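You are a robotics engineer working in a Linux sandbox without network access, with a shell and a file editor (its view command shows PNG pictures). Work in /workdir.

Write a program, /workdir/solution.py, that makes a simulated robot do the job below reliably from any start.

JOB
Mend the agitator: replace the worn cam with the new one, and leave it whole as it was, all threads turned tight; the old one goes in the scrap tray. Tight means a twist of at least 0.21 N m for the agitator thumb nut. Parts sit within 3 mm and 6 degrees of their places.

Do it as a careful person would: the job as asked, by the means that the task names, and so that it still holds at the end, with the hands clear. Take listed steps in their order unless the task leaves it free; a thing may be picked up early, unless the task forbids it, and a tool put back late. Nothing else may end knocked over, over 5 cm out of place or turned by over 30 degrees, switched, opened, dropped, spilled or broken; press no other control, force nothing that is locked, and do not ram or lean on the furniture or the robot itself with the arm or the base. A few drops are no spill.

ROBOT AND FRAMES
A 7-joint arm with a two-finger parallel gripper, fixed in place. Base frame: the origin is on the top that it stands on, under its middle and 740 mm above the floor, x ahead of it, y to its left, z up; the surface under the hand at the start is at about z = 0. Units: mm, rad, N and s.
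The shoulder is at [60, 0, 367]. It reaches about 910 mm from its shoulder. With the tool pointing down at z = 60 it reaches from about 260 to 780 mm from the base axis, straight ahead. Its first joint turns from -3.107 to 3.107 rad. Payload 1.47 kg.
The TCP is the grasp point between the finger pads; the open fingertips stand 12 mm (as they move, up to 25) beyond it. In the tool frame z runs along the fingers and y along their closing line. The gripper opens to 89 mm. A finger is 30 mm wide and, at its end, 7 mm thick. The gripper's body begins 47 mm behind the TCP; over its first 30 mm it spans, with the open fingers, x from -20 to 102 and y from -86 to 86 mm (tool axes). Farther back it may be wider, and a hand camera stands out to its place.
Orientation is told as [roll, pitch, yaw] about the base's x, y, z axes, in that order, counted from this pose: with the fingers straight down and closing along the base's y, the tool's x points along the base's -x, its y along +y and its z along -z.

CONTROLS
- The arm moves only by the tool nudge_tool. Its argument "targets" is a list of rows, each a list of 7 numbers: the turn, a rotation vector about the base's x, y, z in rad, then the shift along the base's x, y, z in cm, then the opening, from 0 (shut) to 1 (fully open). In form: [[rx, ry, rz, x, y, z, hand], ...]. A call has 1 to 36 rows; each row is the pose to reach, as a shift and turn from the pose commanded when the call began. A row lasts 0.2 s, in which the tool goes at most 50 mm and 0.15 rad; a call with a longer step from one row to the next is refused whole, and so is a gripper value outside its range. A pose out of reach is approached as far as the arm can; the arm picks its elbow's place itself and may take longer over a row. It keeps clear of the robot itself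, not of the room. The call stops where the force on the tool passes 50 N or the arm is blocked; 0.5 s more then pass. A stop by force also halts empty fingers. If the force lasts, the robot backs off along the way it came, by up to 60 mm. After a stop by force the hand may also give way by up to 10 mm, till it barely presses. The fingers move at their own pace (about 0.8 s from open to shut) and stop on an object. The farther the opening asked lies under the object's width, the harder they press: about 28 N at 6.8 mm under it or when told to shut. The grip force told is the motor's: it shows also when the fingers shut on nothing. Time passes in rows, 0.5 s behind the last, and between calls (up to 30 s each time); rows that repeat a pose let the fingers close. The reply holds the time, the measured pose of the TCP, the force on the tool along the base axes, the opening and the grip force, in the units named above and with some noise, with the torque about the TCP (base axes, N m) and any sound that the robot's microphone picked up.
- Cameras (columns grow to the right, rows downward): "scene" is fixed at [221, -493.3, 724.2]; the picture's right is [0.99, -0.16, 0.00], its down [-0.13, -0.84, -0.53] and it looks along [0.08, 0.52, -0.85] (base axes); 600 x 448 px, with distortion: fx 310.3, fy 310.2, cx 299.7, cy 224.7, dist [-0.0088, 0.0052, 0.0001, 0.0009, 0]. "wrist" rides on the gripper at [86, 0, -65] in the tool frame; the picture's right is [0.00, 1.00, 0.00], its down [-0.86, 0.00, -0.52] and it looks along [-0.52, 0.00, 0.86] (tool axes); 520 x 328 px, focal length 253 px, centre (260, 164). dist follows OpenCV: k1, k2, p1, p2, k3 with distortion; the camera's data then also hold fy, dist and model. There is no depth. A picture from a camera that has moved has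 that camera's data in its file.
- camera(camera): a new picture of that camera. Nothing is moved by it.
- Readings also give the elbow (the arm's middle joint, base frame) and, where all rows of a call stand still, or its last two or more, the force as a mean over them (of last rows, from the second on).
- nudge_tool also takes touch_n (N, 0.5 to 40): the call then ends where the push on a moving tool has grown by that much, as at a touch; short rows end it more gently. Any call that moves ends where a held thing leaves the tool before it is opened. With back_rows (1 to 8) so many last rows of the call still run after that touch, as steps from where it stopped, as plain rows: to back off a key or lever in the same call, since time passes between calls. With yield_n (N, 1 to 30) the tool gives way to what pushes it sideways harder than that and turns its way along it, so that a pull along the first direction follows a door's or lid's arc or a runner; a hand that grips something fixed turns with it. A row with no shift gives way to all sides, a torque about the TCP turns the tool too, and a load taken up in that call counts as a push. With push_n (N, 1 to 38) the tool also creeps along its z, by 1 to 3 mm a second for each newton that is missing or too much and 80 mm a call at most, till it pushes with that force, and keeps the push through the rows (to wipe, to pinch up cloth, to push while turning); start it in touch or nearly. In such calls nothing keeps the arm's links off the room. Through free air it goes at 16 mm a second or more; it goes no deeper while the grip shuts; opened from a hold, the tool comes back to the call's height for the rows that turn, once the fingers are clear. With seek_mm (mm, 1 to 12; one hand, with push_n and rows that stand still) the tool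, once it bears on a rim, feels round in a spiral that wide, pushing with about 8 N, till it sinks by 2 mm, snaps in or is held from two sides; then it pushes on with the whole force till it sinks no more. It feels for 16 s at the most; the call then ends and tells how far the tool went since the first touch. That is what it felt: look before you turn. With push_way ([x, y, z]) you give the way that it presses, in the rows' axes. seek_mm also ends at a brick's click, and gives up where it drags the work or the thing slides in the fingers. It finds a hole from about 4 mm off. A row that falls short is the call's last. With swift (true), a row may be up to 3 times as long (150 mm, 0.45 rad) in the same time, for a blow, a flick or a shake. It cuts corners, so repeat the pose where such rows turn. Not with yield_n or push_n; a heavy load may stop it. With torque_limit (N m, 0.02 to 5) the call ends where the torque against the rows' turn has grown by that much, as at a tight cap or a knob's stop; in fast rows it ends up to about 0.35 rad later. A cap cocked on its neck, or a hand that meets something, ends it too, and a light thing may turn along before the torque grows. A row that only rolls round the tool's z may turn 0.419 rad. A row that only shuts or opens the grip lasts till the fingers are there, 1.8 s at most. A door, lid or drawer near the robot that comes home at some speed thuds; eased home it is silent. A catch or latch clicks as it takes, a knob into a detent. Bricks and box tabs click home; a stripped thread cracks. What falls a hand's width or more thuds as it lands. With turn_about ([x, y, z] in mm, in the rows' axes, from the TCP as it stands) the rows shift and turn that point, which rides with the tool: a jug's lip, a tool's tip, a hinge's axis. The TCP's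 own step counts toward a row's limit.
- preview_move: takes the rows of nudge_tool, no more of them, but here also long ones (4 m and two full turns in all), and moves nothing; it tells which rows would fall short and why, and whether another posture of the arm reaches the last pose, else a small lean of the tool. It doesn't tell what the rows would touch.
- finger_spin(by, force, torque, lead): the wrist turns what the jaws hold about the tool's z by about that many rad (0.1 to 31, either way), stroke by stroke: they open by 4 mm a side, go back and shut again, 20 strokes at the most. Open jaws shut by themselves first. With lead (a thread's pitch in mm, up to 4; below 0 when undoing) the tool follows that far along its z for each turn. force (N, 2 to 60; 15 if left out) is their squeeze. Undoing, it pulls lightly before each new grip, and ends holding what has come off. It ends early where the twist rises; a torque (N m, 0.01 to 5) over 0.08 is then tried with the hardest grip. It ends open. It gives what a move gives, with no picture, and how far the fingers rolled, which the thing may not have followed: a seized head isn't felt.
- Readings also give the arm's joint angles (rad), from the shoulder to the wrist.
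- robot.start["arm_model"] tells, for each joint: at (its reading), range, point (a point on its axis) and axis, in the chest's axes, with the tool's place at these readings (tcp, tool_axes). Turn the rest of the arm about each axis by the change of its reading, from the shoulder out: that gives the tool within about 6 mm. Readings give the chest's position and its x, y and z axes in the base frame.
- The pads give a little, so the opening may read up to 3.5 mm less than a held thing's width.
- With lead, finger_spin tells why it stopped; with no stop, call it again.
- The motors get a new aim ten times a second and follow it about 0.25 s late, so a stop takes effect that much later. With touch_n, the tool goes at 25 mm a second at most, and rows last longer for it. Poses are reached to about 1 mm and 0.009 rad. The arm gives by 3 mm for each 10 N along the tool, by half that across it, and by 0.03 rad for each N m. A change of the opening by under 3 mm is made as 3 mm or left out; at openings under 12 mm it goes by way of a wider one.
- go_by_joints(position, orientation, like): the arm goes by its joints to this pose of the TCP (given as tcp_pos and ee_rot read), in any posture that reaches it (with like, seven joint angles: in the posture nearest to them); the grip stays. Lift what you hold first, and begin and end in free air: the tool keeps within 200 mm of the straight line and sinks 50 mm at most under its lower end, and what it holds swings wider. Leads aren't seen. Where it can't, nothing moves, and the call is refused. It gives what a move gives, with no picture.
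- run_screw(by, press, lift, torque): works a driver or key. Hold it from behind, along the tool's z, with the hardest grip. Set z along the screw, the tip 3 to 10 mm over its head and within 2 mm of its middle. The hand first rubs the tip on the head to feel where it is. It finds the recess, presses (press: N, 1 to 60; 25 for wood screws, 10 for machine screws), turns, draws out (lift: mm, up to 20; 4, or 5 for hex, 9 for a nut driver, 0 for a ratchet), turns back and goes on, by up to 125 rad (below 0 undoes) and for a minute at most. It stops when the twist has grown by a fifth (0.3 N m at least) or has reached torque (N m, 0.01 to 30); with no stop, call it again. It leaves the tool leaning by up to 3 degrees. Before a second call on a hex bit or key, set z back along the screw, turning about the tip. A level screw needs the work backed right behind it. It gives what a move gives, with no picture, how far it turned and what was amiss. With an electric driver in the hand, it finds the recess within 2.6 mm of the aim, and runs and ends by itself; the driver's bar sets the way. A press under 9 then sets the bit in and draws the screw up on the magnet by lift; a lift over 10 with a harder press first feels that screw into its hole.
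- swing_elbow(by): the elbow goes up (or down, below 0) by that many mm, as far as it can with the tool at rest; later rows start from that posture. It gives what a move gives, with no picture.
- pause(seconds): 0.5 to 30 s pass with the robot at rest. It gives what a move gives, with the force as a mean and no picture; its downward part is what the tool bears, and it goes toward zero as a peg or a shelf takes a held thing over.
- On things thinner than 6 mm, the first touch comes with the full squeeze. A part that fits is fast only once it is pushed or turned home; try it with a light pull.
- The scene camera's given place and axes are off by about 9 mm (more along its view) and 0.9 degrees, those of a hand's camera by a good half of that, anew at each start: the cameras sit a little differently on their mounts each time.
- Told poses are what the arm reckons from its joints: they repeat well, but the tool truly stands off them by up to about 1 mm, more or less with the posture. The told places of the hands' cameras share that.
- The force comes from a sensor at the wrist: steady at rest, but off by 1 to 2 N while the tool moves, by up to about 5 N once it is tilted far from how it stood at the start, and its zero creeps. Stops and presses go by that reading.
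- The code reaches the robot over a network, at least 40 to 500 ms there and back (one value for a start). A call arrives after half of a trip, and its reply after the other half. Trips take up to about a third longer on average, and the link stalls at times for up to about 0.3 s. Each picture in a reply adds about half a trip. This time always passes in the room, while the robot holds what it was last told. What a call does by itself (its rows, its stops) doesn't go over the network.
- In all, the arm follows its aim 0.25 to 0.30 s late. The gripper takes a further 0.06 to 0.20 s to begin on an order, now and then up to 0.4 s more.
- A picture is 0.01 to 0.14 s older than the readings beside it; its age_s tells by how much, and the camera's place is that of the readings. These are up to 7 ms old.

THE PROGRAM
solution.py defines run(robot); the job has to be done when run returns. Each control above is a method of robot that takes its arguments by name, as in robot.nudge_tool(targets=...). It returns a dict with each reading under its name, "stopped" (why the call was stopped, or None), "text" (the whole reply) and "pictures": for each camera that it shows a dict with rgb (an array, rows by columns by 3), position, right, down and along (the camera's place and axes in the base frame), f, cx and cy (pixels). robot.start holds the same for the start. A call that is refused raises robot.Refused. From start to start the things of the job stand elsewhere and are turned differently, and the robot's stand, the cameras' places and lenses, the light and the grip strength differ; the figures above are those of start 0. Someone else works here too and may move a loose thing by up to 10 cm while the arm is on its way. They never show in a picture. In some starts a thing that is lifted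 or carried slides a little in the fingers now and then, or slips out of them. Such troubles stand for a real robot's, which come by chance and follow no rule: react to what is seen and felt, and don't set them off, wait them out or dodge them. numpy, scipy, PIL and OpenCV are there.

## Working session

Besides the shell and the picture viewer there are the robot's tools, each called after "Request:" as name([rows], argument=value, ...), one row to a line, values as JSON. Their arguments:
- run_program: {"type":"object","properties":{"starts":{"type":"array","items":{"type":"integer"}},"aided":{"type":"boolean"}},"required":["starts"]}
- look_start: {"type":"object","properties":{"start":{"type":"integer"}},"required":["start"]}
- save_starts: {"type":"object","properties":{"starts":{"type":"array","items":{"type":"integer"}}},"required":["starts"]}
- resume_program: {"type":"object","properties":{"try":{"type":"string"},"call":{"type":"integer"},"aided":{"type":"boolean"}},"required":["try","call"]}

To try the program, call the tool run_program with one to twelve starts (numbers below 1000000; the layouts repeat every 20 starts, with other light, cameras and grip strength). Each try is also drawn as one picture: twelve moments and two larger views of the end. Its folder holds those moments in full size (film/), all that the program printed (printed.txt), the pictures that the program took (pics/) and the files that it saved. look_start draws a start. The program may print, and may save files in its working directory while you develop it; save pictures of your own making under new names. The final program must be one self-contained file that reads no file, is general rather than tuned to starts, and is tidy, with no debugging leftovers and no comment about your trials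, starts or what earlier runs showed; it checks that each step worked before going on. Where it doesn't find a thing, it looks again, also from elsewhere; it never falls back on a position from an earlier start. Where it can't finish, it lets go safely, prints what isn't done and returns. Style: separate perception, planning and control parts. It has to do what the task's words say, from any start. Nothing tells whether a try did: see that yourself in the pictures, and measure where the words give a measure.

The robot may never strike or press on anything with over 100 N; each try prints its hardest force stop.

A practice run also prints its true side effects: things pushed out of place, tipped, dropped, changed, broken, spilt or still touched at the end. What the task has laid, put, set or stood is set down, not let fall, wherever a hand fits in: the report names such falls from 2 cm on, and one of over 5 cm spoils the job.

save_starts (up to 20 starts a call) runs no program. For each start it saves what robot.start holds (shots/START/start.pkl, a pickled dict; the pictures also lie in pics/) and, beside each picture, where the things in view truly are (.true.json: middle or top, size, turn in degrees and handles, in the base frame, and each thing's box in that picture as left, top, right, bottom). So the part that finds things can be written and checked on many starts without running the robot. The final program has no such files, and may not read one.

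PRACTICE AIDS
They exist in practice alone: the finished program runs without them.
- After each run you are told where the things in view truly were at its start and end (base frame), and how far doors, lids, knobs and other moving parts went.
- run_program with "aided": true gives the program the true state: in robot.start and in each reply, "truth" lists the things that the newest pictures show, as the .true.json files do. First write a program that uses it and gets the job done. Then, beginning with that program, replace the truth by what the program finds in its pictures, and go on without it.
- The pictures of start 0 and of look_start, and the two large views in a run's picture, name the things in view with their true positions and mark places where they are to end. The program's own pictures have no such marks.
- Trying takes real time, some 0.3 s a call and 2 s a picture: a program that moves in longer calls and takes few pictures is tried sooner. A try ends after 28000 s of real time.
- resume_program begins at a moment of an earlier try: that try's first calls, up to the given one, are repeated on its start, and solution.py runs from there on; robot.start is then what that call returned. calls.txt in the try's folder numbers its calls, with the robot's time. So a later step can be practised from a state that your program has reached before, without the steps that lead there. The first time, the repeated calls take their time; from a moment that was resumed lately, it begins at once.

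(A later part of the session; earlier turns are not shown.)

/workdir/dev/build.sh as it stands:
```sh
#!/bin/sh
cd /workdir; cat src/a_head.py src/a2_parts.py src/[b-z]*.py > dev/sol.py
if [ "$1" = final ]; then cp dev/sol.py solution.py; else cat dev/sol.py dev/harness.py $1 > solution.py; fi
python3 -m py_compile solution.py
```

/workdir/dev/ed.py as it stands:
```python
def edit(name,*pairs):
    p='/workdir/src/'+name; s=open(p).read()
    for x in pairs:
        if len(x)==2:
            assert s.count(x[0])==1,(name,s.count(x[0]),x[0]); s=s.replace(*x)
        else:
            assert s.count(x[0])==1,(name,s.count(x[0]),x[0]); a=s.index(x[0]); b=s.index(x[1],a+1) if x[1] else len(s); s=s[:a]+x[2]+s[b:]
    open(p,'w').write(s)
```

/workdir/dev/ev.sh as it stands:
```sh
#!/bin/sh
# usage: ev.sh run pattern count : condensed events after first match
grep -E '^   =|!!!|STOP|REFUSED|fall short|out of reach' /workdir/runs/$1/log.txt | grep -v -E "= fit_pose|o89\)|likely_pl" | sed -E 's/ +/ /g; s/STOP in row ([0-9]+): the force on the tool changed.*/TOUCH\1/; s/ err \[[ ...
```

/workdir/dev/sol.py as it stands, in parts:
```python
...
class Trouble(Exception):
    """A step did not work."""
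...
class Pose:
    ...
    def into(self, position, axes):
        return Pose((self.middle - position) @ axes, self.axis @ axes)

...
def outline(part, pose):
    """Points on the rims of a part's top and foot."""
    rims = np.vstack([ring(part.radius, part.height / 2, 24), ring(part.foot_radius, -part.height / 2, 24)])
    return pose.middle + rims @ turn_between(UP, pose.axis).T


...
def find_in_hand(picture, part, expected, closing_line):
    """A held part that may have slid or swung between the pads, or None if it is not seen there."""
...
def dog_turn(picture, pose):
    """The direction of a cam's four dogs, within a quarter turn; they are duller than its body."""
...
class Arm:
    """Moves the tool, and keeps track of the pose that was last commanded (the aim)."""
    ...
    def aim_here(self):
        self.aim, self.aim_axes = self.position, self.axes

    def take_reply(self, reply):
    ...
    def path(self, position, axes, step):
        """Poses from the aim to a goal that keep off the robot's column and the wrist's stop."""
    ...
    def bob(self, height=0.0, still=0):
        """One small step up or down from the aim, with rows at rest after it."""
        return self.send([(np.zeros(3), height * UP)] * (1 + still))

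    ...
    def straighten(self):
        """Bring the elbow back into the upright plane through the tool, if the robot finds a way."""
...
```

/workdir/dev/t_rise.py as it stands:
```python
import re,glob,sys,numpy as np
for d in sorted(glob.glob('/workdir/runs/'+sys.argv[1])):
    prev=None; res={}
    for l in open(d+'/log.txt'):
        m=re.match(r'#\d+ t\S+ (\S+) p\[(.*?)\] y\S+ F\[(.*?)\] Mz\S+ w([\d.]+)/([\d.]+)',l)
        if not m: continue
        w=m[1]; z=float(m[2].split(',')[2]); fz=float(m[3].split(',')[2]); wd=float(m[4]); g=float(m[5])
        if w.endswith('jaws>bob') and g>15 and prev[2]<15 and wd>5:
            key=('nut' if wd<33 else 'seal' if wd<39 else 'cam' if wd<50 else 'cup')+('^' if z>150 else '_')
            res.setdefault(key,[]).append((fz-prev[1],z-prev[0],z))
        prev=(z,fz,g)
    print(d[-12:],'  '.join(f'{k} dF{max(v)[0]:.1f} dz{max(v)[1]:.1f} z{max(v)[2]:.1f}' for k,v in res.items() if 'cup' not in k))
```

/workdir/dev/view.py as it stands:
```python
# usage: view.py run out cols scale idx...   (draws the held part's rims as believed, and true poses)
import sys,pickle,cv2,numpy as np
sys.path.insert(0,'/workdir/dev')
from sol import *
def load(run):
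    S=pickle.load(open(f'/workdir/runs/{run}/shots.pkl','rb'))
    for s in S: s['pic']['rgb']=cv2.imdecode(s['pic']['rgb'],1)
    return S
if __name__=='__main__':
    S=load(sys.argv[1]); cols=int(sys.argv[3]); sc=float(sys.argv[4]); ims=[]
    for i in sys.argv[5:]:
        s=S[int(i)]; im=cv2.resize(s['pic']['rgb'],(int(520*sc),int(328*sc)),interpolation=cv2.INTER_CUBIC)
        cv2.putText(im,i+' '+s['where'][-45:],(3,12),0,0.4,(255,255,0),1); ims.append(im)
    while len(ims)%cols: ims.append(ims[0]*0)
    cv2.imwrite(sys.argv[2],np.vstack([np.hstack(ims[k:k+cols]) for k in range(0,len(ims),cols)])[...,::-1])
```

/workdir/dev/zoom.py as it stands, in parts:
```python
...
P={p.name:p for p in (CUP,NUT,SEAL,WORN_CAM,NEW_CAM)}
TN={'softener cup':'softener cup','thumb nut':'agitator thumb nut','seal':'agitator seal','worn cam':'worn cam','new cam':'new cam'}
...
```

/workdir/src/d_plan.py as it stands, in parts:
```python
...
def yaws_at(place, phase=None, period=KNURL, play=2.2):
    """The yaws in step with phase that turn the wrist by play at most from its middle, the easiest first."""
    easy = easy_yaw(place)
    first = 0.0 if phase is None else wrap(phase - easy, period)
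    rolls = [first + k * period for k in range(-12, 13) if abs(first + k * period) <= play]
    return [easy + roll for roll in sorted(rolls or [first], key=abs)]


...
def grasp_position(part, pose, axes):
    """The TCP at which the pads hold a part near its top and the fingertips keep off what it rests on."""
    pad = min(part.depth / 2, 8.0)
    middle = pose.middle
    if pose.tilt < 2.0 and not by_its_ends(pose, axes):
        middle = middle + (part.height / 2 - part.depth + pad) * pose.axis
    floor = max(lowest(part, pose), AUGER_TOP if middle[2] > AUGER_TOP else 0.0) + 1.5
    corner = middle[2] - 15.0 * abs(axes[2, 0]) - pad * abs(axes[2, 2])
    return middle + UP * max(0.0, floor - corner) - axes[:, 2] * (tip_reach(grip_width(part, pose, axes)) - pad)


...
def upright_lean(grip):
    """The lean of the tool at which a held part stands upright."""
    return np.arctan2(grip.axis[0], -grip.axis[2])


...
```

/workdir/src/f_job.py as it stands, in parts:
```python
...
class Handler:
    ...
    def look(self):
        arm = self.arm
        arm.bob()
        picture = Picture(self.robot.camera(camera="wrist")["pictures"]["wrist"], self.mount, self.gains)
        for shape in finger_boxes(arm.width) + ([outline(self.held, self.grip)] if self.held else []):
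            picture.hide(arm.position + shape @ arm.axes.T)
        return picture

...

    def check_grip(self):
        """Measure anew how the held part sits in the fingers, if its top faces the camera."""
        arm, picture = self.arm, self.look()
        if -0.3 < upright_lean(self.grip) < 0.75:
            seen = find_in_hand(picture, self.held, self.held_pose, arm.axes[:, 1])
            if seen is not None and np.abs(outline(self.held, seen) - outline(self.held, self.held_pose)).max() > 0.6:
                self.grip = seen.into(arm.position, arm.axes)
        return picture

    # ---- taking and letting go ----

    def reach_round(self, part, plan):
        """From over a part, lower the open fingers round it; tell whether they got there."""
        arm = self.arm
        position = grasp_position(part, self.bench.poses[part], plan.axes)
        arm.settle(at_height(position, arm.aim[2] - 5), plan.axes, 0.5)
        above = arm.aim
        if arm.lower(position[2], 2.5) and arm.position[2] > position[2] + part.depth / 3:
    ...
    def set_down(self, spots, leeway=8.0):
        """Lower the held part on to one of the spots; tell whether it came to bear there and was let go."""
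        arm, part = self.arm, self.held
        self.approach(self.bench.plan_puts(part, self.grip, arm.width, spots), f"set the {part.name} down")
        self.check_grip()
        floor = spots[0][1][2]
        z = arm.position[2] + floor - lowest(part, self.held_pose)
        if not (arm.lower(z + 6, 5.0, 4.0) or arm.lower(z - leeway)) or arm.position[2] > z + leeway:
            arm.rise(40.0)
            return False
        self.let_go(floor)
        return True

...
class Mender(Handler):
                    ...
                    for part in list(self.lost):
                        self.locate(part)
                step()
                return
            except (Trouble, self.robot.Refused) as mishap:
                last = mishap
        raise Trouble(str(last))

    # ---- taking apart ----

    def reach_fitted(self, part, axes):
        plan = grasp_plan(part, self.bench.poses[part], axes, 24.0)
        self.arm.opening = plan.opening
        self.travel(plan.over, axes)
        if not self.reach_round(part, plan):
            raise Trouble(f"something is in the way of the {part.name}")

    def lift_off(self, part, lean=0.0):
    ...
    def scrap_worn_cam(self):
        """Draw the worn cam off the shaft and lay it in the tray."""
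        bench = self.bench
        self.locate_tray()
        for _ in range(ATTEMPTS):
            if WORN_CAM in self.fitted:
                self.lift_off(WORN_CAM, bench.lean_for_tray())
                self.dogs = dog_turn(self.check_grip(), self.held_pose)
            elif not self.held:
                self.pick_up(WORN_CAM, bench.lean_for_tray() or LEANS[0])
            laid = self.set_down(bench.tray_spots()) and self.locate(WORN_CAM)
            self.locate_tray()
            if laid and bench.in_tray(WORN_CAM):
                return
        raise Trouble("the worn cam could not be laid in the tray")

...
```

```bash
cd /workdir && python3 - <<'E'
import sys; sys.path.insert(0,'dev')
from ed import edit
edit('d_plan.py',('pad = min(part.depth / 2, 8.0)','pad = min(part.depth / 2, 14.0)'))
edit('f_job.py',('    def check_grip(self):','    # ---- taking and letting go','''    def check_grip(self, picture):
        """Measure anew how the held part sits in the fingers; tell whether its top is seen there."""
        arm, seen = self.arm, None
        if -0.3 < upright_lean(self.grip) < 0.75:
            seen = find_in_hand(picture, self.held, self.held_pose, arm.axes[:, 1])
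        if seen is not None and np.abs(outline(self.held, seen) - outline(self.held, self.held_pose)).max() > 0.6:
            self.grip = seen.into(arm.position, arm.axes)
        return seen is not None

'''),
('''        self.check_grip()
        floor =''','''        self.check_grip(self.look())
        floor ='''),
('self.dogs = dog_turn(self.check_grip(), self.held_pose)','self.dogs = self.see_dogs()'),
('''        self.check_grip()
        axes =''','''        if not self.check_grip(self.look()):
            raise Trouble(f"the {part.name} has shifted in the fingers")
        axes ='''),
('''            dogs = dog_turn(self.check_grip(), self.held_pose)
            self.home_yaws[part] = yaws_at(self.axis, arm.yaw + self.dogs - dogs, np.pi / 2)[0]
''','''            self.home_yaws[part] = yaws_at(self.axis, arm.yaw + self.dogs - self.see_dogs(), np.pi / 2)[0]
'''),
('''    # ---- taking apart ----
''','''    def see_dogs(self):
        """The direction of the held cam's dogs."""
        picture = self.look()
        self.check_grip(picture)
        return dog_turn(picture, self.held_pose)

    # ---- taking apart ----
'''))
E
dev/build.sh
cat > dev/sum.sh <<'E'
#!/bin/sh
# condensed per-run events
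cd /workdir; for d in runs/$1*; do echo "$d: $(grep -E 'TROUBLE|passed its limit|= find_(in_hand|standing) .* None|thud' $d/log.txt | sed -E 's/!!! TROUBLE Trouble //; s/^#([0-9]+) t([0-9]+).*(thud|passed its limit at [0-9]+).*/#\1 \3/; s/ +/ /g; s/ [0-9.]+s.*//; s/>(approach|travel|move).*//' | cut -c1-90 | tr '\n' ';')"; done
E
chmod +x dev/sum.sh
```

```text
(no output)
```

Request:
run_program(starts=[112,113,114,115,116,117,118,119,120,121,122,123], aided=true)

```text
start 112: the program ran to its end; ended at 714 s after 389 calls; force stops 0; side effects: none; picture: runs/031_start112/film.png
truly, at the start (base frame, mm): agitator base middle [318.0, -260.0, 86.0], turned -90.0 degrees; agitator auger middle [318.0, -260.0, 131.0], turned -90.0 degrees; new cam middle [320.0, -448.0, 17.0], turned 163.0 degrees; softener cup middle [318.0, -260.0, 214.0], turned -90.0 degrees; scrap top [414.0, 11.0, 4.0], turned -102.0 degrees
truly, at the end (base frame, mm): agitator base middle [318.0, -260.0, 86.0], turned -90.0 degrees; agitator auger middle [318.0, -261.0, 131.0], turned -89.0 degrees; softener cup middle [318.0, -261.0, 214.0], turned -90.0 degrees; worn cam middle [414.0, 11.0, 21.0], turned -33.0 degrees; scrap top [414.0, 11.0, 4.0], turned -102.0 degrees
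The agitator is mended.

start 113: the program ran to its end; ended at 992 s after 588 calls; force stops 0; side effects: none; picture: runs/031_start113/film.png
truly, at the start (base frame, mm): agitator base middle [440.0, -318.0, 86.0], turned -180.0 degrees; agitator auger middle [440.0, -318.0, 131.0], turned -180.0 degrees; new cam middle [229.0, -246.0, 17.0], turned -20.0 degrees; softener cup middle [440.0, -318.0, 214.0], turned -180.0 degrees; scrap top [744.0, -176.0, 4.0], turned -168.0 degrees
truly, at the end (base frame, mm): agitator base middle [440.0, -318.0, 86.0], turned -180.0 degrees; agitator auger middle [440.0, -318.0, 131.0], turned 170.0 degrees; softener cup middle [440.0, -318.0, 214.0], turned 180.0 degrees; worn cam middle [744.0, -179.0, 21.0], turned -175.0 degrees; scrap top [744.0, -176.0, 4.0], turned -168.0 degrees
The agitator is mended.

start 114: the program ran to its end; ended at 718 s after 377 calls; force stops 0; side effects: none; picture: runs/031_start114/film.png
truly, at the start (base frame, mm): agitator base middle [409.0, 41.0, 86.0], turned -45.0 degrees; agitator auger middle [409.0, 41.0, 131.0], turned -45.0 degrees; new cam middle [601.0, -175.0, 17.0], turned -74.0 degrees; softener cup middle [409.0, 41.0, 214.0], turned -45.0 degrees; scrap top [315.0, 271.0, 4.0], turned -63.0 degrees
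truly, at the end (base frame, mm): agitator base middle [409.0, 41.0, 86.0], turned -45.0 degrees; agitator auger middle [409.0, 41.0, 131.0], turned -44.0 degrees; softener cup middle [409.0, 41.0, 214.0], turned -42.0 degrees; worn cam middle [317.0, 271.0, 21.0], turned 10.0 degrees; scrap top [315.0, 271.0, 4.0], turned -63.0 degrees; scrap tray middle [315.0, 271.0, 15.0], turned -63.0 degrees
The agitator is mended.

start 115: the program ran to its end; ended at 1107 s after 673 calls; force stops 0; side effects: none; picture: runs/031_start115/film.png
truly, at the start (base frame, mm): agitator base middle [168.0, -260.0, 86.0], turned -90.0 degrees; agitator auger middle [168.0, -260.0, 131.0], turned -90.0 degrees; new cam middle [202.0, -430.0, 17.0], turned 176.0 degrees; softener cup middle [168.0, -260.0, 214.0], turned -90.0 degrees; scrap top [267.0, -7.0, 4.0], turned -109.0 degrees; leaflet middle [417.0, -586.0, 133.0], turned -98.0 degrees
truly, at the end (base frame, mm): agitator base middle [168.0, -260.0, 86.0], turned -90.0 degrees; agitator auger middle [169.0, -260.0, 131.0], turned -90.0 degrees; softener cup middle [169.0, -260.0, 214.0], turned -82.0 degrees; worn cam middle [294.0, -17.0, 21.0], turned -60.0 degrees; scrap top [267.0, -7.0, 4.0], turned -109.0 degrees; scrap tray middle [267.0, -7.0, 15.0], turned -109.0 degrees
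The agitator is mended.

start 116: the program ran to its end; ended at 791 s after 441 calls; force stops 0; side effects: none; picture: runs/031_start116/film.png
truly, at the start (base frame, mm): agitator base middle [560.0, 318.0, 86.0], turned 0.0 degrees; agitator auger middle [560.0, 318.0, 131.0], turned 0.0 degrees; new cam middle [761.0, 131.0, 17.0], turned 91.0 degrees; softener cup middle [560.0, 318.0, 214.0], turned 0.0 degrees; scrap top [316.0, 296.0, 4.0], turned 16.0 degrees
truly, at the end (base frame, mm): agitator base middle [560.0, 318.0, 86.0], turned 0.0 degrees; agitator auger middle [561.0, 318.0, 131.0], turned 0.0 degrees; softener cup middle [561.0, 318.0, 214.0], turned 0.0 degrees; worn cam middle [314.0, 299.0, 21.0], turned 49.0 degrees; scrap top [316.0, 296.0, 4.0], turned 16.0 degrees; scrap tray middle [316.0, 296.0, 15.0], turned 16.0 degrees
The agitator is mended.

start 117: the program ran to its end; ended at 799 s after 481 calls; force stops 0; side effects: none; picture: runs/031_start117/film.png
truly, at the start (base frame, mm): agitator base middle [610.0, 168.0, 86.0], turned 0.0 degrees; agitator auger middle [610.0, 168.0, 131.0], turned 0.0 degrees; new cam middle [739.0, -50.0, 17.0], turned -166.0 degrees; softener cup middle [610.0, 168.0, 214.0], turned 0.0 degrees; scrap top [362.0, 62.0, 4.0], turned -9.0 degrees; scrap tray middle [362.0, 62.0, 15.0], turned -9.0 degrees
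truly, at the end (base frame, mm): agitator base middle [610.0, 168.0, 86.0], turned 0.0 degrees; agitator auger middle [611.0, 168.0, 131.0], turned 0.0 degrees; softener cup middle [611.0, 168.0, 214.0], turned 15.0 degrees; worn cam middle [361.0, 64.0, 21.0], turned 50.0 degrees; scrap top [362.0, 62.0, 4.0], turned -9.0 degrees; scrap tray middle [362.0, 62.0, 15.0], turned -9.0 degrees
The agitator is mended.

start 118: the program ran to its end; ended at 726 s after 404 calls; force stops 0; side effects: none; picture: runs/031_start118/film.png
truly, at the start (base frame, mm): agitator base middle [318.0, -160.0, 86.0], turned -90.0 degrees; agitator auger middle [318.0, -160.0, 131.0], turned -90.0 degrees; new cam middle [226.0, -436.0, 17.0], turned 51.0 degrees; softener cup middle [318.0, -160.0, 214.0], turned -90.0 degrees; scrap top [389.0, 196.0, 4.0], turned -88.0 degrees
truly, at the end (base frame, mm): agitator base middle [318.0, -160.0, 86.0], turned -90.0 degrees; agitator auger middle [318.0, -160.0, 131.0], turned -90.0 degrees; softener cup middle [318.0, -160.0, 214.0], turned -90.0 degrees; worn cam middle [390.0, 194.0, 21.0], turned -60.0 degrees; scrap top [389.0, 196.0, 4.0], turned -88.0 degrees
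The agitator is mended.

start 119: the program ran to its end; ended at 1065 s after 641 calls; force stops 0; side effects: none; picture: runs/031_start119/film.png
truly, at the start (base frame, mm): agitator base middle [218.0, -260.0, 86.0], turned -90.0 degrees; agitator auger middle [218.0, -260.0, 131.0], turned -90.0 degrees; new cam middle [209.0, -514.0, 17.0], turned -65.0 degrees; softener cup middle [218.0, -260.0, 214.0], turned -90.0 degrees; scrap top [304.0, -23.0, 4.0], turned -81.0 degrees
truly, at the end (base frame, mm): agitator base middle [218.0, -260.0, 86.0], turned -90.0 degrees; agitator auger middle [218.0, -261.0, 131.0], turned -90.0 degrees; softener cup middle [218.0, -261.0, 214.0], turned -90.0 degrees; worn cam middle [304.0, -24.0, 21.0], turned -40.0 degrees; scrap top [304.0, -23.0, 4.0], turned -81.0 degrees; scrap tray middle [304.0, -23.0, 15.0], turned -81.0 degrees
The agitator is mended.

start 120: the program ran to its end; ended at 889 s after 416 calls; force stops 0; side effects: none; picture: runs/031_start120/film.png
truly, at the start (base frame, mm): agitator base middle [318.0, -160.0, 86.0], turned -90.0 degrees; agitator auger middle [318.0, -160.0, 131.0], turned -90.0 degrees; new cam middle [342.0, -390.0, 17.0], turned 63.0 degrees; softener cup middle [318.0, -160.0, 214.0], turned -90.0 degrees; scrap top [231.0, 85.0, 4.0], turned -97.0 degrees
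truly, at the end (base frame, mm): agitator base middle [318.0, -160.0, 86.0], turned -90.0 degrees; agitator auger middle [319.0, -160.0, 131.0], turned -90.0 degrees; softener cup middle [319.0, -160.0, 214.0], turned -90.0 degrees; worn cam middle [230.0, 83.0, 21.0], turned -46.0 degrees; scrap top [231.0, 85.0, 4.0], turned -97.0 degrees
The agitator is mended.

start 121: the program ran to its end; ended at 760 s after 413 calls; force stops 0; side effects: none; picture: runs/031_start121/film.png
truly, at the start (base frame, mm): agitator base middle [268.0, 490.0, 86.0], turned -90.0 degrees; agitator auger middle [268.0, 490.0, 131.0], turned -90.0 degrees; new cam middle [287.0, 322.0, 17.0], turned -179.0 degrees; softener cup middle [268.0, 490.0, 214.0], turned -90.0 degrees; scrap top [118.0, 713.0, 4.0], turned -61.0 degrees; leaflet middle [465.0, 61.0, 133.0], turned -95.0 degrees
truly, at the end (base frame, mm): agitator base middle [268.0, 490.0, 86.0], turned -90.0 degrees; agitator auger middle [268.0, 491.0, 131.0], turned -90.0 degrees; softener cup middle [268.0, 491.0, 214.0], turned -98.0 degrees; worn cam middle [128.0, 702.0, 21.0], turned -79.0 degrees; scrap top [118.0, 713.0, 4.0], turned -61.0 degrees; scrap tray middle [118.0, 713.0, 15.0], turned -61.0 degrees
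The agitator is mended.

start 122: the program ran to its end; ended at 757 s after 423 calls; force stops 0; side effects: none; picture: runs/031_start122/film.png
truly, at the start (base frame, mm): agitator base middle [318.0, -560.0, 86.0], turned -90.0 degrees; agitator auger middle [318.0, -560.0, 131.0], turned -90.0 degrees; new cam middle [232.0, -766.0, 17.0], turned -20.0 degrees; softener cup middle [318.0, -560.0, 214.0], turned -90.0 degrees; scrap top [279.0, -259.0, 4.0], turned -55.0 degrees; scrap tray middle [279.0, -259.0, 15.0], turned -55.0 degrees
truly, at the end (base frame, mm): agitator base middle [318.0, -560.0, 86.0], turned -90.0 degrees; agitator auger middle [319.0, -561.0, 131.0], turned -90.0 degrees; softener cup middle [319.0, -561.0, 214.0], turned -90.0 degrees; worn cam middle [280.0, -258.0, 21.0], turned -32.0 degrees; scrap top [279.0, -259.0, 4.0], turned -55.0 degrees
The agitator is mended.

start 123: the program ran to its end; ended at 915 s after 441 calls; force stops 0; side effects: none; picture: runs/031_start123/film.png
truly, at the start (base frame, mm): agitator base middle [490.0, -268.0, 86.0], turned -180.0 degrees; agitator auger middle [490.0, -268.0, 131.0], turned -180.0 degrees; new cam middle [309.0, -202.0, 17.0], turned -31.0 degrees; softener cup middle [490.0, -268.0, 214.0], turned -180.0 degrees; scrap top [755.0, -163.0, 4.0], turned 161.0 degrees
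truly, at the end (base frame, mm): agitator base middle [490.0, -268.0, 86.0], turned -180.0 degrees; agitator auger middle [491.0, -268.0, 131.0], turned 180.0 degrees; softener cup middle [491.0, -268.0, 214.0], turned 164.0 degrees; worn cam middle [752.0, -165.0, 21.0], turned -106.0 degrees; scrap top [755.0, -163.0, 4.0], turned 161.0 degrees; leaflet middle [250.0, -528.0, 133.0], turned 174.0 degrees
The agitator is mended.
```

```bash
cd /workdir && dev/sum.sh 031; python3 dev/t_rise.py '031*' | cut -c1-95
```

```text
runs/031_start112: 
runs/031_start113: #242 thud;a part slipped out of the fingers slide_on>hold_over_shaft;#333 thud;a part slipped out of the fingers screw_nut>start_nut>hold_over_shaft;#381 thud;a part slipped out of the fingers screw_nut>start_nut>hold_over_shaft;a part slipped out of the fingers screw_nut>start_nut>hold_over_shaft;
runs/031_start114: 
runs/031_start115: the arm finds no way to take the new cam slide_on>fetch>pick_up;
runs/031_start116: 
runs/031_start117: #368 thud;a part slipped out of the fingers snap_cup>slide_on>hold_over_shaft;
runs/031_start118: 
runs/031_start119: #129 thud;a part slipped out of the fingers remove>park>set_down;a part slipped out of the fingers scrap_worn_cam>lift_off>draw_up>rise; = find_standing new cam None | TRUE [162.0, -460.0, 17.0] y-63.0 t0;#361 thud;a part slipped out of the fingers slide_on>hold_over_shaft;
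runs/031_start120: 
runs/031_start121: #144 thud;a part slipped out of the fingers remove>park>set_down;
runs/031_start122: 
runs/031_start123: #366 thud;a part slipped out of the fingers snap_cup>slide_on>hold_over_shaft;
031_start112 nut^ dF1.3 dz0.0 z226.8  seal^ dF0.6 dz0.3 z218.9  cam^ dF0.0 dz0.2 z202.9  cam_ d
031_start113 nut^ dF1.6 dz0.0 z227.7  seal^ dF0.7 dz0.3 z218.2  cam^ dF0.3 dz0.1 z203.2  cam_ d
031_start114 nut^ dF0.8 dz-1.1 z227.0  seal^ dF0.8 dz0.3 z218.8  cam^ dF0.0 dz0.1 z203.2  cam_ 
031_start115 nut^ dF0.4 dz0.1 z228.2  seal^ dF2.1 dz0.4 z217.8  cam^ dF0.1 dz0.4 z204.2  cam_ d
031_start116 nut^ dF1.4 dz0.0 z227.0  seal^ dF-0.2 dz0.0 z218.5  cam^ dF0.0 dz0.1 z203.1  cam_ 
031_start117 nut^ dF1.1 dz1.0 z229.5  seal^ dF0.1 dz0.1 z218.0  cam^ dF0.1 dz-0.1 z203.2  cam_ 
031_start118 nut^ dF1.6 dz0.1 z226.7  seal^ dF0.4 dz0.0 z217.1  cam^ dF0.3 dz0.1 z203.5  cam_ d
031_start119 nut^ dF2.3 dz-0.1 z227.5  seal^ dF0.6 dz0.2 z218.1  cam^ dF0.4 dz-0.1 z203.4  cam_
031_start120 nut^ dF1.3 dz0.0 z227.3  seal^ dF0.7 dz0.1 z218.6  cam^ dF0.2 dz0.2 z202.6  cam_ d
031_start121 nut^ dF1.6 dz-0.2 z227.4  seal^ dF0.5 dz0.5 z218.2  cam^ dF0.2 dz0.2 z203.0  cam_ 
031_start122 nut^ dF1.5 dz0.0 z227.4  seal^ dF0.4 dz0.1 z218.1  cam^ dF0.3 dz0.1 z203.3  cam_ d
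031_start123 nut^ dF2.1 dz-0.1 z226.8  seal^ dF1.0 dz0.4 z218.4  cam^ dF0.4 dz0.0 z203.2  cam_ 
```

```bash
cd /workdir && for r in 113 117 119 121 123; do grep -B4 'TROUBLE Trouble a part slipped' runs/031_start$r/log.txt | grep -E '^#[0-9]+ t' | sed -E 's/ [a-z_>]*>([a-z_]+>[a-z_]+) p/ \1 p/; s/ y[-0-9.]+ F\[[^]]*\] Mz[-0-9.]+//; s/ q3.*q7 [-0-9.]+//; s/: the held.*tool; the commanded pose is now the/ left/' | cut -c1-140; echo; done; cat > dev/t_slide.py <<'E'
import sys; sys.path.insert(0,'/workdir/dev')
from zoom import *
for d in sorted(glob.glob('/workdir/runs/'+sys.argv[1])):
    S=pickle.load(open(d+'/shots.pkl','rb')); out=[]; ref=None
    for s in S:
        for name,tn in TN.items():
            t=[t for t in s['truth'] or [] if t['name']==tn]
            if not t: continue
            g=(np.array(t[0]['centre'])-s['pos'])@s['axes']
            if s['where'].endswith('note_grip>look') and np.hypot(*g[:2])<15 and abs(s['width']-P[name].width)<3.5: ref=(name,g)
            elif s['held']==name and ref and ref[0]==name:
                dd=g-ref[1]
                if np.linalg.norm(dd)>1.7: out.append(f"{name[-4:]} {dd[0]:.0f},{dd[2]:.0f} t{t[0]['tilt']}")
    print(d[-12:],'; '.join(out))
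E
python3 dev/t_slide.py '031*'; python3 dev/t_slide.py '02[345]*'
```

```text
#240 t421.3 rise>move p[449.1, -514.2, 48.3] w35.2/27.7 
#241 t423.4 travel>move p[449.2, -514.1, 254.6] w35.2/28.3 
#242 t424.7 travel>move p[442.5, -391.4, 256.5] w24.0/0.2 STOP in row 4: the held thing left the tool; the commanded pose is now t heard: th
#332 t541.1 rise>move p[358.7, -509.4, 48.2] w30.4/27.6 
#333 t543.2 travel>move p[359.5, -509.2, 256.5] w18.9/0.1 STOP in row 6: the held thing left the tool; the commanded pose is now t heard: th
#380 t607.7 rise>move p[358.5, -506.3, 48.3] w30.4/27.3 
#381 t609.5 travel>move p[358.0, -505.7, 225.1] w18.2/0.1 STOP in row 6: the held thing left the tool; the commanded pose is now t heard: th
#427 t675.2 rise>move p[358.3, -504.7, 48.6] w30.4/28.0 
#428 t676.7 travel>move p[357.6, -504.8, 164.8] w18.2/0.1 STOP in row 4: the held thing left the tool; the commanded pose is now t

#367 t636.0 rise>move p[609.6, -26.4, 83.6] w56.4/26.7 
#368 t637.9 travel>move p[609.3, -26.3, 296.7] w46.0/0.1 STOP in row 6: the held thing left the tool; the commanded pose is now t heard: thu

#127 t265.3 rise>move p[217.9, -260.2, 257.0] w30.4/27.9 
#129 t268.2 travel>move p[245.0, -332.1, 256.0] w18.9/0.0 STOP in row 7: the held thing left the tool; the commanded pose is now t heard: th
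#212 t384.4 rise>move p[217.9, -260.9, 234.5] w29.6/0.1 STOP in row 4: the held thing left the tool; the commanded pose is now t
#360 t583.7 rise>move p[287.3, -446.5, 47.8] w35.2/27.7 
#361 t585.5 travel>move p[288.2, -446.4, 219.8] w23.7/0.1 STOP in row 6: the held thing left the tool; the commanded pose is now t heard: th

#142 t292.6 rise>move p[268.5, 490.6, 254.3] w34.7/28.3 
#144 t295.4 travel>move p[463.7, 511.3, 255.1] w23.9/0.0 STOP in row 5: the held thing left the tool; the commanded pose is now t heard: thu

#364 t772.7 rise>move p[488.9, -73.4, 84.4] w57.7/27.4 
#365 t774.9 travel>move p[488.8, -73.7, 298.2] w57.2/0.0 
#366 t775.9 travel>move p[489.6, -83.8, 298.1] w46.0/0.1 STOP in row 1: the held thing left the tool; the commanded pose is now t heard: thu

031_start112 
031_start113  cup 4,24 t13;  nut -2,-0 t0;  nut 2,-0 t1
031_start114  cup 1,1 t0
031_start115  cam 3,8 t5;  nut 1,0 t0
031_start116 
031_start117  cup 15,-7 t16
031_start118 
031_start119 
031_start120 
031_start121 
031_start122  nut 1,-0 t0; seal -2,0 t0
031_start123 
/023_start10  nut 0,2 t0;  nut -1,2 t0
/023_start15 
s/023_start4 
s/023_start8 
s/024_start0 seal -0,-4 t0; seal 7,-4 t0
/024_start15 
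s/024_start2 
s/024_start4 seal 1,-4 t0; seal 1,-4 t0
s/024_start8 
s/024_start9 
/025_start33 
/025_start34  cam -10,-14 t92;  cam 0,-2 t0
/025_start36 
/025_start37  nut 0,4 t0
/025_start38  cam 0,-7 t179
/025_start39  cam 1,-12 t90;  nut -0,3 t0;  cup -13,-12 t90;  cup -10,-4 t176;  cup -1,-12 t94;  cup 1,-16 t90;  cup 8,-2 t4
/025_start41 
/025_start43  cam -1,-11 t180;  nut 1,4 t0
```

```bash
cd /workdir && dev/ev.sh 031_start115 'dog_turn' 60 190 | grep -v find_tray | cut -c1-175 | head -50; grep PREVIEW runs/031_start115/log.txt | grep -v 'every row' | cut -c1-250 | sed -n '1,3p;12,14p'
```

```text
 = dog_turn -0.051 
#179 t376.3 scrap_worn_cam>set_down>approach>travel>move p[305.3, 24.6, 204.9] y-3.04 F[0.9, 0.2, -0.1] Mz0.01 w42.0/27.6 q3 1.168 out of reach, approached as far as the arm c
 = approach Plan(c1.4 [306.24 25.1 56.2 ] yaw-3.04 lean0.00 o54) 
 = find_in_hand worn cam [304.43 25. 173.3 ] ax[-0. -0. 1.] | TRUE [305.0, 24.0, 174.0] y-29.0 t0 
#182 t379.5 scrap_worn_cam>set_down>lower p[305.4, 24.6, 205.0] y-3.04 F[0.7, 0.1, -0.1] Mz0.0 w42.0/28.2 q3 1.168 out of reach, approached as far as the arm can: row 1 (row 1
#183 t380.5 scrap_worn_cam>set_down>lower p[305.4, 24.6, 205.0] y-3.04 F[0.7, 0.1, -0.3] Mz0.01 w42.0/27.9 q3 1.168 out of reach, approached as far as the arm can: row 1 (row 
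#184 t381.7 scrap_worn_cam>set_down>lower p[305.4, 24.6, 205.0] y-3.04 F[0.8, 0.1, -0.1] Mz0.0 w42.0/27.2 q3 1.168 out of reach, approached as far as the arm can: row 1 (row 1
#185 t382.9 scrap_worn_cam>set_down>lower p[305.4, 24.6, 205.0] y-3.04 F[0.7, 0.3, 0.0] Mz0.0 w42.0/28.0 q3 1.168 out of reach, approached as far as the arm can: row 1 (row 1:
#186 t384.0 scrap_worn_cam>set_down>lower p[305.4, 24.6, 205.0] y-3.04 F[0.7, 0.3, -0.1] Mz0.0 w42.0/27.9 q3 1.168 out of reach, approached as far as the arm can: row 1 (row 1
#187 t385.1 scrap_worn_cam>set_down>lower p[305.4, 24.6, 205.0] y-3.04 F[0.8, 0.3, -0.1] Mz0.01 w42.0/28.1 q3 1.168 out of reach, approached as far as the arm can: row 1 (row 
#188 t386.2 scrap_worn_cam>set_down>lower p[305.4, 24.6, 205.0] y-3.04 F[1.0, 0.1, -0.2] Mz0.0 w42.0/27.7 q3 1.168 out of reach, approached as far as the arm can: row 1 (row 1
#189 t387.4 scrap_worn_cam>set_down>lower p[305.4, 24.6, 205.0] y-3.04 F[0.7, 0.2, -0.2] Mz0.01 w42.0/28.1 q3 1.168 out of reach, approached as far as the arm can: row 1 (row 
#190 t389.1 scrap_worn_cam>set_down>lower p[305.6, 24.5, 203.9] y-3.04 F[0.7, 0.4, 0.1] Mz0.0 w42.0/27.2 q3 1.171 out of reach, approached as far as the arm can: row 4 (row 4:
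#191 t390.6 scrap_worn_cam>set_down>lower p[305.6, 24.5, 203.9] y-3.04 F[0.8, 0.4, 0.0] Mz0.0 w42.0/28.5 q3 1.171 out of reach, approached as far as the arm can: row 3 (row 3:
#192 t392.2 scrap_worn_cam>set_down>lower p[305.6, 24.5, 203.9] y-3.04 F[0.9, 0.4, -0.1] Mz0.0 w42.0/27.5 q3 1.171 out of reach, approached as far as the arm can: row 3 (row 3
#193 t393.7 scrap_worn_cam>set_down>lower p[305.6, 24.5, 203.9] y-3.04 F[0.7, 0.3, 0.1] Mz0.01 w42.0/27.3 q3 1.171 out of reach, approached as far as the arm can: row 3 (row 3
#194 t395.3 scrap_worn_cam>set_down>lower p[305.6, 24.5, 203.9] y-3.04 F[0.8, 0.3, 0.2] Mz0.01 w42.0/28.7 q3 1.171 out of reach, approached as far as the arm can: row 3 (row 3
#195 t396.8 scrap_worn_cam>set_down>lower p[305.6, 24.5, 203.9] y-3.04 F[0.7, 0.6, 0.0] Mz0.0 w42.0/28.3 q3 1.171 out of reach, approached as far as the arm can: row 3 (row 3:
#196 t398.4 scrap_worn_cam>set_down>lower p[305.6, 24.5, 203.9] y-3.04 F[1.1, 0.5, -0.2] Mz0.01 w42.0/27.7 q3 1.171 out of reach, approached as far as the arm can: row 3 (row 
#197 t399.9 scrap_worn_cam>set_down>lower p[305.6, 24.5, 203.9] y-3.04 F[0.7, 0.3, 0.0] Mz0.0 w42.0/27.7 q3 1.171 out of reach, approached as far as the arm can: row 3 (row 3:
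#203 PREVIEW scrap_worn_cam>set_down>approach>can_reach would fall short: row 3, 4, 5 (row 3: the arm would meet the robot's body; short by 29.0 mm and 0.017 rad; another post
#204 PREVIEW scrap_worn_cam>set_down>approach>can_reach would fall short: row 3, 4, 5 (row 3: the arm would meet the robot's body; short by 29.0 mm and 0.017 rad; another post
#205 PREVIEW scrap_worn_cam>set_down>approach>can_reach would fall short: row 3, 4, 5 (row 3: the arm would meet the robot's body; short by 29.0 mm and 0.017 rad; another post
#206 PREVIEW scrap_worn_cam>set_down>approach>can_reach would fall short: row 3, 4, 5 (row 3: the arm would meet the robot's body; short by 27.0 mm and 0.052 rad; another post
#207 PREVIEW scrap_worn_cam>set_down>approach>can_reach would fall short: row 3, 4, 5 (row 3: the arm would meet the robot's body; short by 29.0 mm and 0.017 rad; another post
#208 PREVIEW scrap_worn_cam>set_down>approach>can_reach would fall short: row 3, 4, 5 (row 3: the arm would meet the robot's body; short by 30.0 mm and 0.052 rad; another post
#209 PREVIEW scrap_worn_cam>set_down>approach>can_reach would fall short: row 3, 4, 5 (row 3: the arm would meet the robot's body; short by 27.0 mm and 0.07 rad; another postu
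#210 PREVIEW scrap_worn_cam>set_down>approach>can_reach would fall short: row 3, 4, 5 (row 3: the arm would meet the robot's body; short by 27.0 mm and 0.105 rad; another post
#211 PREVIEW scrap_worn_cam>set_down>approach>can_reach would fall short: row 3, 4, 5 (row 3: the arm would meet the robot's body; short by 21.0 mm and 0.0 rad; another postur
#212 PREVIEW scrap_worn_cam>set_down>approach>can_reach would fall short: row 3, 4, 5 (row 3: the arm would meet the robot's body; short by 29.0 mm and 0.192 rad; another post
#213 PREVIEW scrap_worn_cam>set_down>approach>can_reach would fall short: row 3, 4, 5 (row 3: the arm would meet the robot's body; short by 21.0 mm and 0.052 rad; another post
#214 PREVIEW scrap_worn_cam>set_down>approach>can_reach would fall short: row 3, 4, 5 (row 3: the arm would meet the robot's body; short by 18.0 mm and 0.035 rad; another post
#215 PREVIEW scrap_worn_cam>set_down>approach>can_reach would fall short: row 3, 4, 5 (row 3: the arm would meet the robot's body; short by 15.0 mm and 0.035 rad; another post
#216 PREVIEW scrap_worn_cam>set_down>approach>can_reach would fall short: row 3, 4, 5 (row 3: the arm would meet the robot's body; short by 17.0 mm and 0.017 rad; another post
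 = approach Plan(c3.7 [298.38 -18.39 58.87] yaw2.76 lean-0.20 o54) 
 = find_in_hand worn cam [291.82 -16.26 58.03] ax[ 0.09 -0.04 0.99] | TRUE [294.0, -18.0, 60.0] y-58.0 t5 
#223 t425.6 scrap_worn_cam>set_down>lower p[299.1, -19.0, 61.6] y2.76 F[0.7, 0.1, 0.9] Mz0.03 w41.6/27.9 q3 1.794 TOUCH12
 = find_standing worn cam [294.68 -16.68 21. ] ax[0. 0. 1.] | TRUE [294.0, -17.0, 21.0] y-60.0 t0 sc0.85
#237 REFUSED go_by_joints slide_on>fetch>pick_up>locate>look_at>approach>travel>straighten it found no way there; nothing moved
 = find_standing new cam [ 202.15 -430.7 17. ] ax[0. 0. 1.] | TRUE [202.0, -430.0, 17.0] y176.0 t0 sc0.94
#242 PREVIEW slide_on>fetch>pick_up>approach>can_reach would fall short: row 2, 3 (row 2: joint 1 at its end (1 is at the shoulder); short by 5.0 mm and 0.0 rad; another postu
#243 PREVIEW slide_on>fetch>pick_up>approach>can_reach would fall short: row 2, 3, 4 (row 2: joint 1 at its end (1 is at the shoulder); short by 6.0 mm and 0.122 rad; another 
#244 PREVIEW slide_on>fetch>pick_up>approach>can_reach would fall short: row 2, 3, 4 (row 2: joint 1 at its end (1 is at the shoulder); short by 5.0 mm and 0.105 rad; another 
#245 PREVIEW slide_on>fetch>pick_up>approach>can_reach would fall short: row 4, 5, 6 (row 4: joint 1 at its end (1 is at the shoulder); short by 6.0 mm and 0.367 rad; another 
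#246 PREVIEW slide_on>fetch>pick_up>approach>can_reach would fall short: row 2, 3 (row 2: joint 1 at its end (1 is at the shoulder); short by 5.0 mm and 0.0 rad; another postu
#247 PREVIEW slide_on>fetch>pick_up>approach>can_reach would fall short: row 3, 4, 5 (row 3: joint 1 at its end (1 is at the shoulder); short by 5.0 mm and 0.244 rad; another 
#248 PREVIEW slide_on>fetch>pick_up>approach>can_reach would fall short: row 3, 4, 5 (row 3: joint 1 at its end (1 is at the shoulder); short by 5.0 mm and 0.175 rad; another 
#249 PREVIEW slide_on>fetch>pick_up>approach>can_reach would fall short: row 3, 4, 5 (row 3: joint 1 at its end (1 is at the shoulder); short by 9.0 mm and 0.367 rad; another 
#250 PREVIEW slide_on>fetch>pick_up>approach>can_reach would fall short: row 2, 3 (row 2: joint 1 at its end (1 is at the shoulder); short by 27.0 mm and 0.244 rad; another po
#251 PREVIEW slide_on>fetch>pick_up>approach>can_reach would fall short: row 3, 4, 5, 6 (row 3: joint 1 at its end (1 is at the shoulder); short by 8.0 mm and 0.506 rad; anoth
#203 PREVIEW scrap_worn_cam>set_down>approach>can_reach would fall short: row 3, 4, 5 (row 3: the arm would meet the robot's body; short by 29.0 mm and 0.017 rad; another posture of the arm reaches the last pose)
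#204 PREVIEW scrap_worn_cam>set_down>approach>can_reach would fall short: row 3, 4, 5 (row 3: the arm would meet the robot's body; short by 29.0 mm and 0.017 rad; another posture of the arm reaches the last pose)
#205 PREVIEW scrap_worn_cam>set_down>approach>can_reach would fall short: row 3, 4, 5 (row 3: the arm would meet the robot's body; short by 29.0 mm and 0.017 rad; another posture of the arm reaches the last pose)
#214 PREVIEW scrap_worn_cam>set_down>approach>can_reach would fall short: row 3, 4, 5 (row 3: the arm would meet the robot's body; short by 18.0 mm and 0.035 rad; another posture of the arm reaches the last pose)
#215 PREVIEW scrap_worn_cam>set_down>approach>can_reach would fall short: row 3, 4, 5 (row 3: the arm would meet the robot's body; short by 15.0 mm and 0.035 rad; another posture of the arm reaches the last pose)
#216 PREVIEW scrap_worn_cam>set_down>approach>can_reach would fall short: row 3, 4, 5 (row 3: the arm would meet the robot's body; short by 17.0 mm and 0.017 rad; another posture of the arm reaches the last pose)
```

View /workdir/runs/031_start115/map.png

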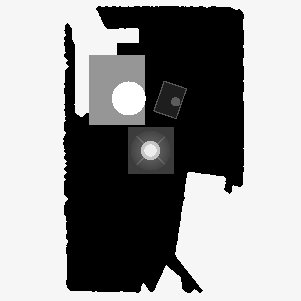

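```bash
cd /workdir && cat > dev/t_q3.py <<'E'
import re,sys
last=9
for l in open(f'/workdir/runs/{sys.argv[1]}/log.txt'):
    m=re.match(r'#(\d+) t\S+ (\S+) p(\[.*?\]) y(\S+) .* q3 (\S+) q7 (\S+)',l)
    if 'REFUSED' in l or 'TROUBLE' in l: print(l[:30],l[-60:-1])
    if m and (abs(float(m[5])-last)>0.25 or 'straighten' in m[2]) and 'screw' not in m[2].split('>')[-1] and 'regrip' not in m[2]:
        last=float(m[5]); print(m[1],m[2][:14],m[2][-22:],m[3],m[4],'q3',m[5],'q7',m[6])
E
python3 dev/t_q3.py 031_start115; grep -rn swing_elbow dev/*.py src_v1/*.py | head -5; for d in runs/031* runs/026*; do echo -n "${d##*t}:$(grep -o 'q3 [-0-9.]*' $d/log.txt | awk '{a=$2<0?-$2:$2; if(a>m)m=a} END{print m}') "; done
```

```text
1 survey>find_ag vey>find_agitator>move [243.9, -468.2, 410.4] 0.0 q3 -0.009 q7 1.944
5 survey>find_ag tor>circle_around>move [171.8, -252.1, 420.0] 1.239 q3 -0.314 q7 1.0
11 survey>find_ag tor>circle_around>move [172.0, -252.5, 420.3] -2.091 q3 -0.691 q7 -1.421
18 survey>find_ag tor>circle_around>move [172.0, -252.3, 295.0] 0.183 q3 -0.314 q7 2.0
21 survey>find_ag tor>circle_around>move [204.5, -238.0, 295.4] 1.991 q3 -0.607 q7 0.538
47 remove>lift_of tted>travel>straighten [358.3, -206.5, 317.6] 2.54 q3 -0.093 q7 0.03
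65 remove>lift_of rew_nut>holds_fast>bob [168.4, -260.2, 228.0] -2.22 q3 -0.771 q7 -1.639
130 remove>park>se ve>park>set_down>lower [108.9, -450.4, 34.9] 1.681 q3 -0.426 q7 -0.496
136 remove>lift_of ach_fitted>travel>move [108.6, -450.2, 310.8] 1.681 q3 -0.84 q7 0.037
137 remove>lift_of tted>travel>straighten [109.1, -450.4, 310.2] 1.681 q3 -0.133 q7 0.003
159 scrap_worn_cam t>approach>travel>move [308.1, -9.5, 314.4] 3.107 q3 0.81 q7 -0.831
#162 REFUSED go_by_joints scra tted>travel>straighten it found no way there; nothing moved
179 scrap_worn_cam n>approach>travel>move [305.3, 24.6, 204.9] -3.04 q3 1.168 q7 -0.897
200 scrap_worn_cam t>approach>travel>move [320.7, -8.9, 361.8] 3.109 q3 0.754 q7 -0.852
218 scrap_worn_cam n>approach>travel>move [298.8, -18.4, 147.4] 2.76 q3 1.431 q7 -0.646
222 scrap_worn_cam orn_cam>set_down>lower [299.0, -18.3, 70.1] 2.76 q3 1.758 q7 -0.698
228 scrap_worn_cam t>approach>travel>move [301.0, -19.1, 140.6] 2.759 q3 1.494 q7 -0.658
232 scrap_worn_cam t>approach>travel>move [304.6, -9.0, 314.4] 3.11 q3 0.808 q7 -0.864
#237 REFUSED go_by_joints slid oach>travel>straighten it found no way there; nothing moved
238 slide_on>fetch t>approach>travel>move [194.4, -404.9, 312.1] 1.89 q3 1.262 q7 -0.433
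239 slide_on>fetch t>approach>travel>move [195.3, -404.8, 133.5] 1.893 q3 1.791 q7 -0.778
301 slide_on>fetch n>approach>travel>move [199.3, -448.2, 143.4] 0.93 q3 1.531 q7 0.117
329 slide_on>fetch p>approach>travel>move [201.2, -447.8, 71.7] -2.215 q3 1.838 q7 -2.985
370 slide_on>fetch t>approach>travel>move [201.9, -448.9, 255.6] -2.532 q3 1.389 q7 -2.59
383 slide_on>fetch p>approach>travel>move [196.9, -447.7, 72.8] 1.868 q3 1.756 q7 -0.939
!!! TROUBLE Trouble the arm fi  no way to take the new cam slide_on>fetch>pick_up>approach
485 clear_hand>ris clear_hand>rise>move [42.1, -384.5, 170.9] 1.166 q3 1.494 q7 -0.525
487 slide_on>fetch t>approach>travel>move [20.5, -413.2, 138.2] 1.475 q3 0.922 q7 0.332
493 slide_on>fetch p>approach>travel>move [18.3, -440.6, 72.0] 1.478 q3 0.654 q7 0.532
504 slide_on>hold_ over_shaft>travel>move [18.1, -439.2, 273.6] 1.478 q3 0.946 q7 -0.044
521 slide_on>fetch t>approach>travel>move [168.2, -260.2, 311.3] 2.164 q3 0.667 q7 -0.679
522 slide_on>fetch oach>travel>straighten [168.5, -260.2, 311.0] 2.164 q3 -0.155 q7 -0.099
581 screw_nut>star art_nut>holds_fast>bob [168.0, -260.2, 233.6] 0.079 q3 0.579 q7 1.564
627 screw_nut>jaws screw_nut>jaws>bob [168.8, -260.7, 227.6] 2.649 q3 0.021 q7 -0.696
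632 slide_on>fetch t>approach>travel>move [341.8, -194.3, 257.7] 2.549 q3 0.386 q7 -0.154
669 snap_cup>rise> snap_cup>rise>move [168.3, -259.7, 306.5] 1.974 q3 0.119 q7 -0.086
dev/x3.py:8:    r=robot.swing_elbow(by=100); print(r['text'][-200:]); arm.take_reply(r); arm.aim_here(); show('swing'); pv(g,3.1)
112:0.939 113:1.651 114:0.635 115:1.991 116:0.716 117:1.182 118:0.916 119:2.414 120:0.712 121:0.66 122:0.798 123:0.714 100:0.967 101:0.717 102:0.552 103:0.691 104:0.421 105:0.581 106:1.031 107:0.744 108:2.086 109:1.473 110:0.436 111:2.288 
```

```bash
cd /workdir && grep -h -B1 -E 'straighten' runs/031*/log.txt runs/026*/log.txt runs/025*/log.txt | grep -c REFUSED; grep -h -E 'straighten' runs/031*/log.txt runs/026*/log.txt runs/025*/log.txt | wc -l; for f in runs/031*/log.txt runs/026*/log.txt runs/025*/log.txt; do awk '/^#[0-9]+ t/{l=$0} /REFUSED/{print FILENAME, l}' $f; done | sed -E 's/ t[0-9.]+ [a-z_>]+ / /; s/F\[.*q3/q3/' | cut -c1-110 | head -20
cat > dev/x7.py <<'E'

def run(robot):
    arm=Arm(robot); arm.bob()
    def show(t): print(t,arm.reading['tcp_pos'],arm.reading['joint angles'],arm.reading['elbow'])
    show('start')
    arm.straighten(); show('straighten')
    r=robot.swing_elbow(by=100); print(r['text'][-120:]); arm.take_reply(r); arm.aim_here(); show('swing')
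    arm.straighten(); show('straighten')
E
cat dev/sol.py dev/x7.py > solution.py
```

```text
2
77
runs/031_start115/log.txt #160 p[308.0, -9.9, 314.5] y3.105 q3 0.808 q7 -0.831 
runs/031_start115/log.txt #236 p[310.0, -9.1, 314.4] y3.11 q3 0.822 q7 -0.86 
```

Request:
resume_program(try="031_start115", call=160)

```text
start 115: the program ran to its end; ended at 351 s after 4 calls; force stops 0; side effects: none; picture: runs/032_start115/film.png
truly, at the start (base frame, mm): agitator base middle [168.0, -260.0, 86.0], turned -90.0 degrees; agitator auger middle [168.0, -260.0, 131.0], turned -90.0 degrees; new cam middle [202.0, -430.0, 17.0], turned 176.0 degrees; softener cup middle [168.0, -260.0, 214.0], turned -90.0 degrees; scrap top [267.0, -7.0, 4.0], turned -109.0 degrees; leaflet middle [417.0, -586.0, 133.0], turned -98.0 degrees
truly, at the end (base frame, mm): agitator base middle [168.0, -260.0, 86.0], turned -90.0 degrees; agitator auger middle [168.0, -259.0, 131.0], turned -90.0 degrees; new cam middle [202.0, -430.0, 17.0], turned 176.0 degrees; agitator seal middle [-16.0, -350.0, 5.0], turned -137.0 degrees; agitator thumb nut middle [109.0, -450.0, 7.0], turned -83.0 degrees; softener cup middle [358.0, -205.0, 38.0], turned -49.0 degrees; worn cam middle [169.0, -260.0, 173.0], turned -90.0 degrees; scrap top [267.0, -7.0, 4.0], turned -109.0 degrees; scrap tray middle [267.0, -7.0, 15.0], turned -109.0 degrees
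start [308.1, -9.9, 314.2] [-1.215, -1.307, 0.808, 2.655, 0.777, 1.655, -0.831] [0.0, 270.2, 478.1]
straighten [308.1, -9.9, 314.2] [-1.215, -1.307, 0.808, 2.655, 0.777, 1.655, -0.831] [0.0, 270.2, 478.1]
as the arm can: row 1
chest position: [0.0, -0.0, 367.0]
chest axes: [[1.0, 0.0, 0.0], [0.0, 1.0, 0.0], [0.0, 0.0, 1.0]]
swing [308.1, -9.9, 314.2] [-1.215, -1.307, 0.808, 2.655, 0.777, 1.655, -0.831] [0.0, 270.2, 478.1]
straighten [308.1, -9.9, 314.2] [-1.215, -1.307, 0.808, 2.655, 0.777, 1.655, -0.831] [0.0, 270.2, 478.1]
```

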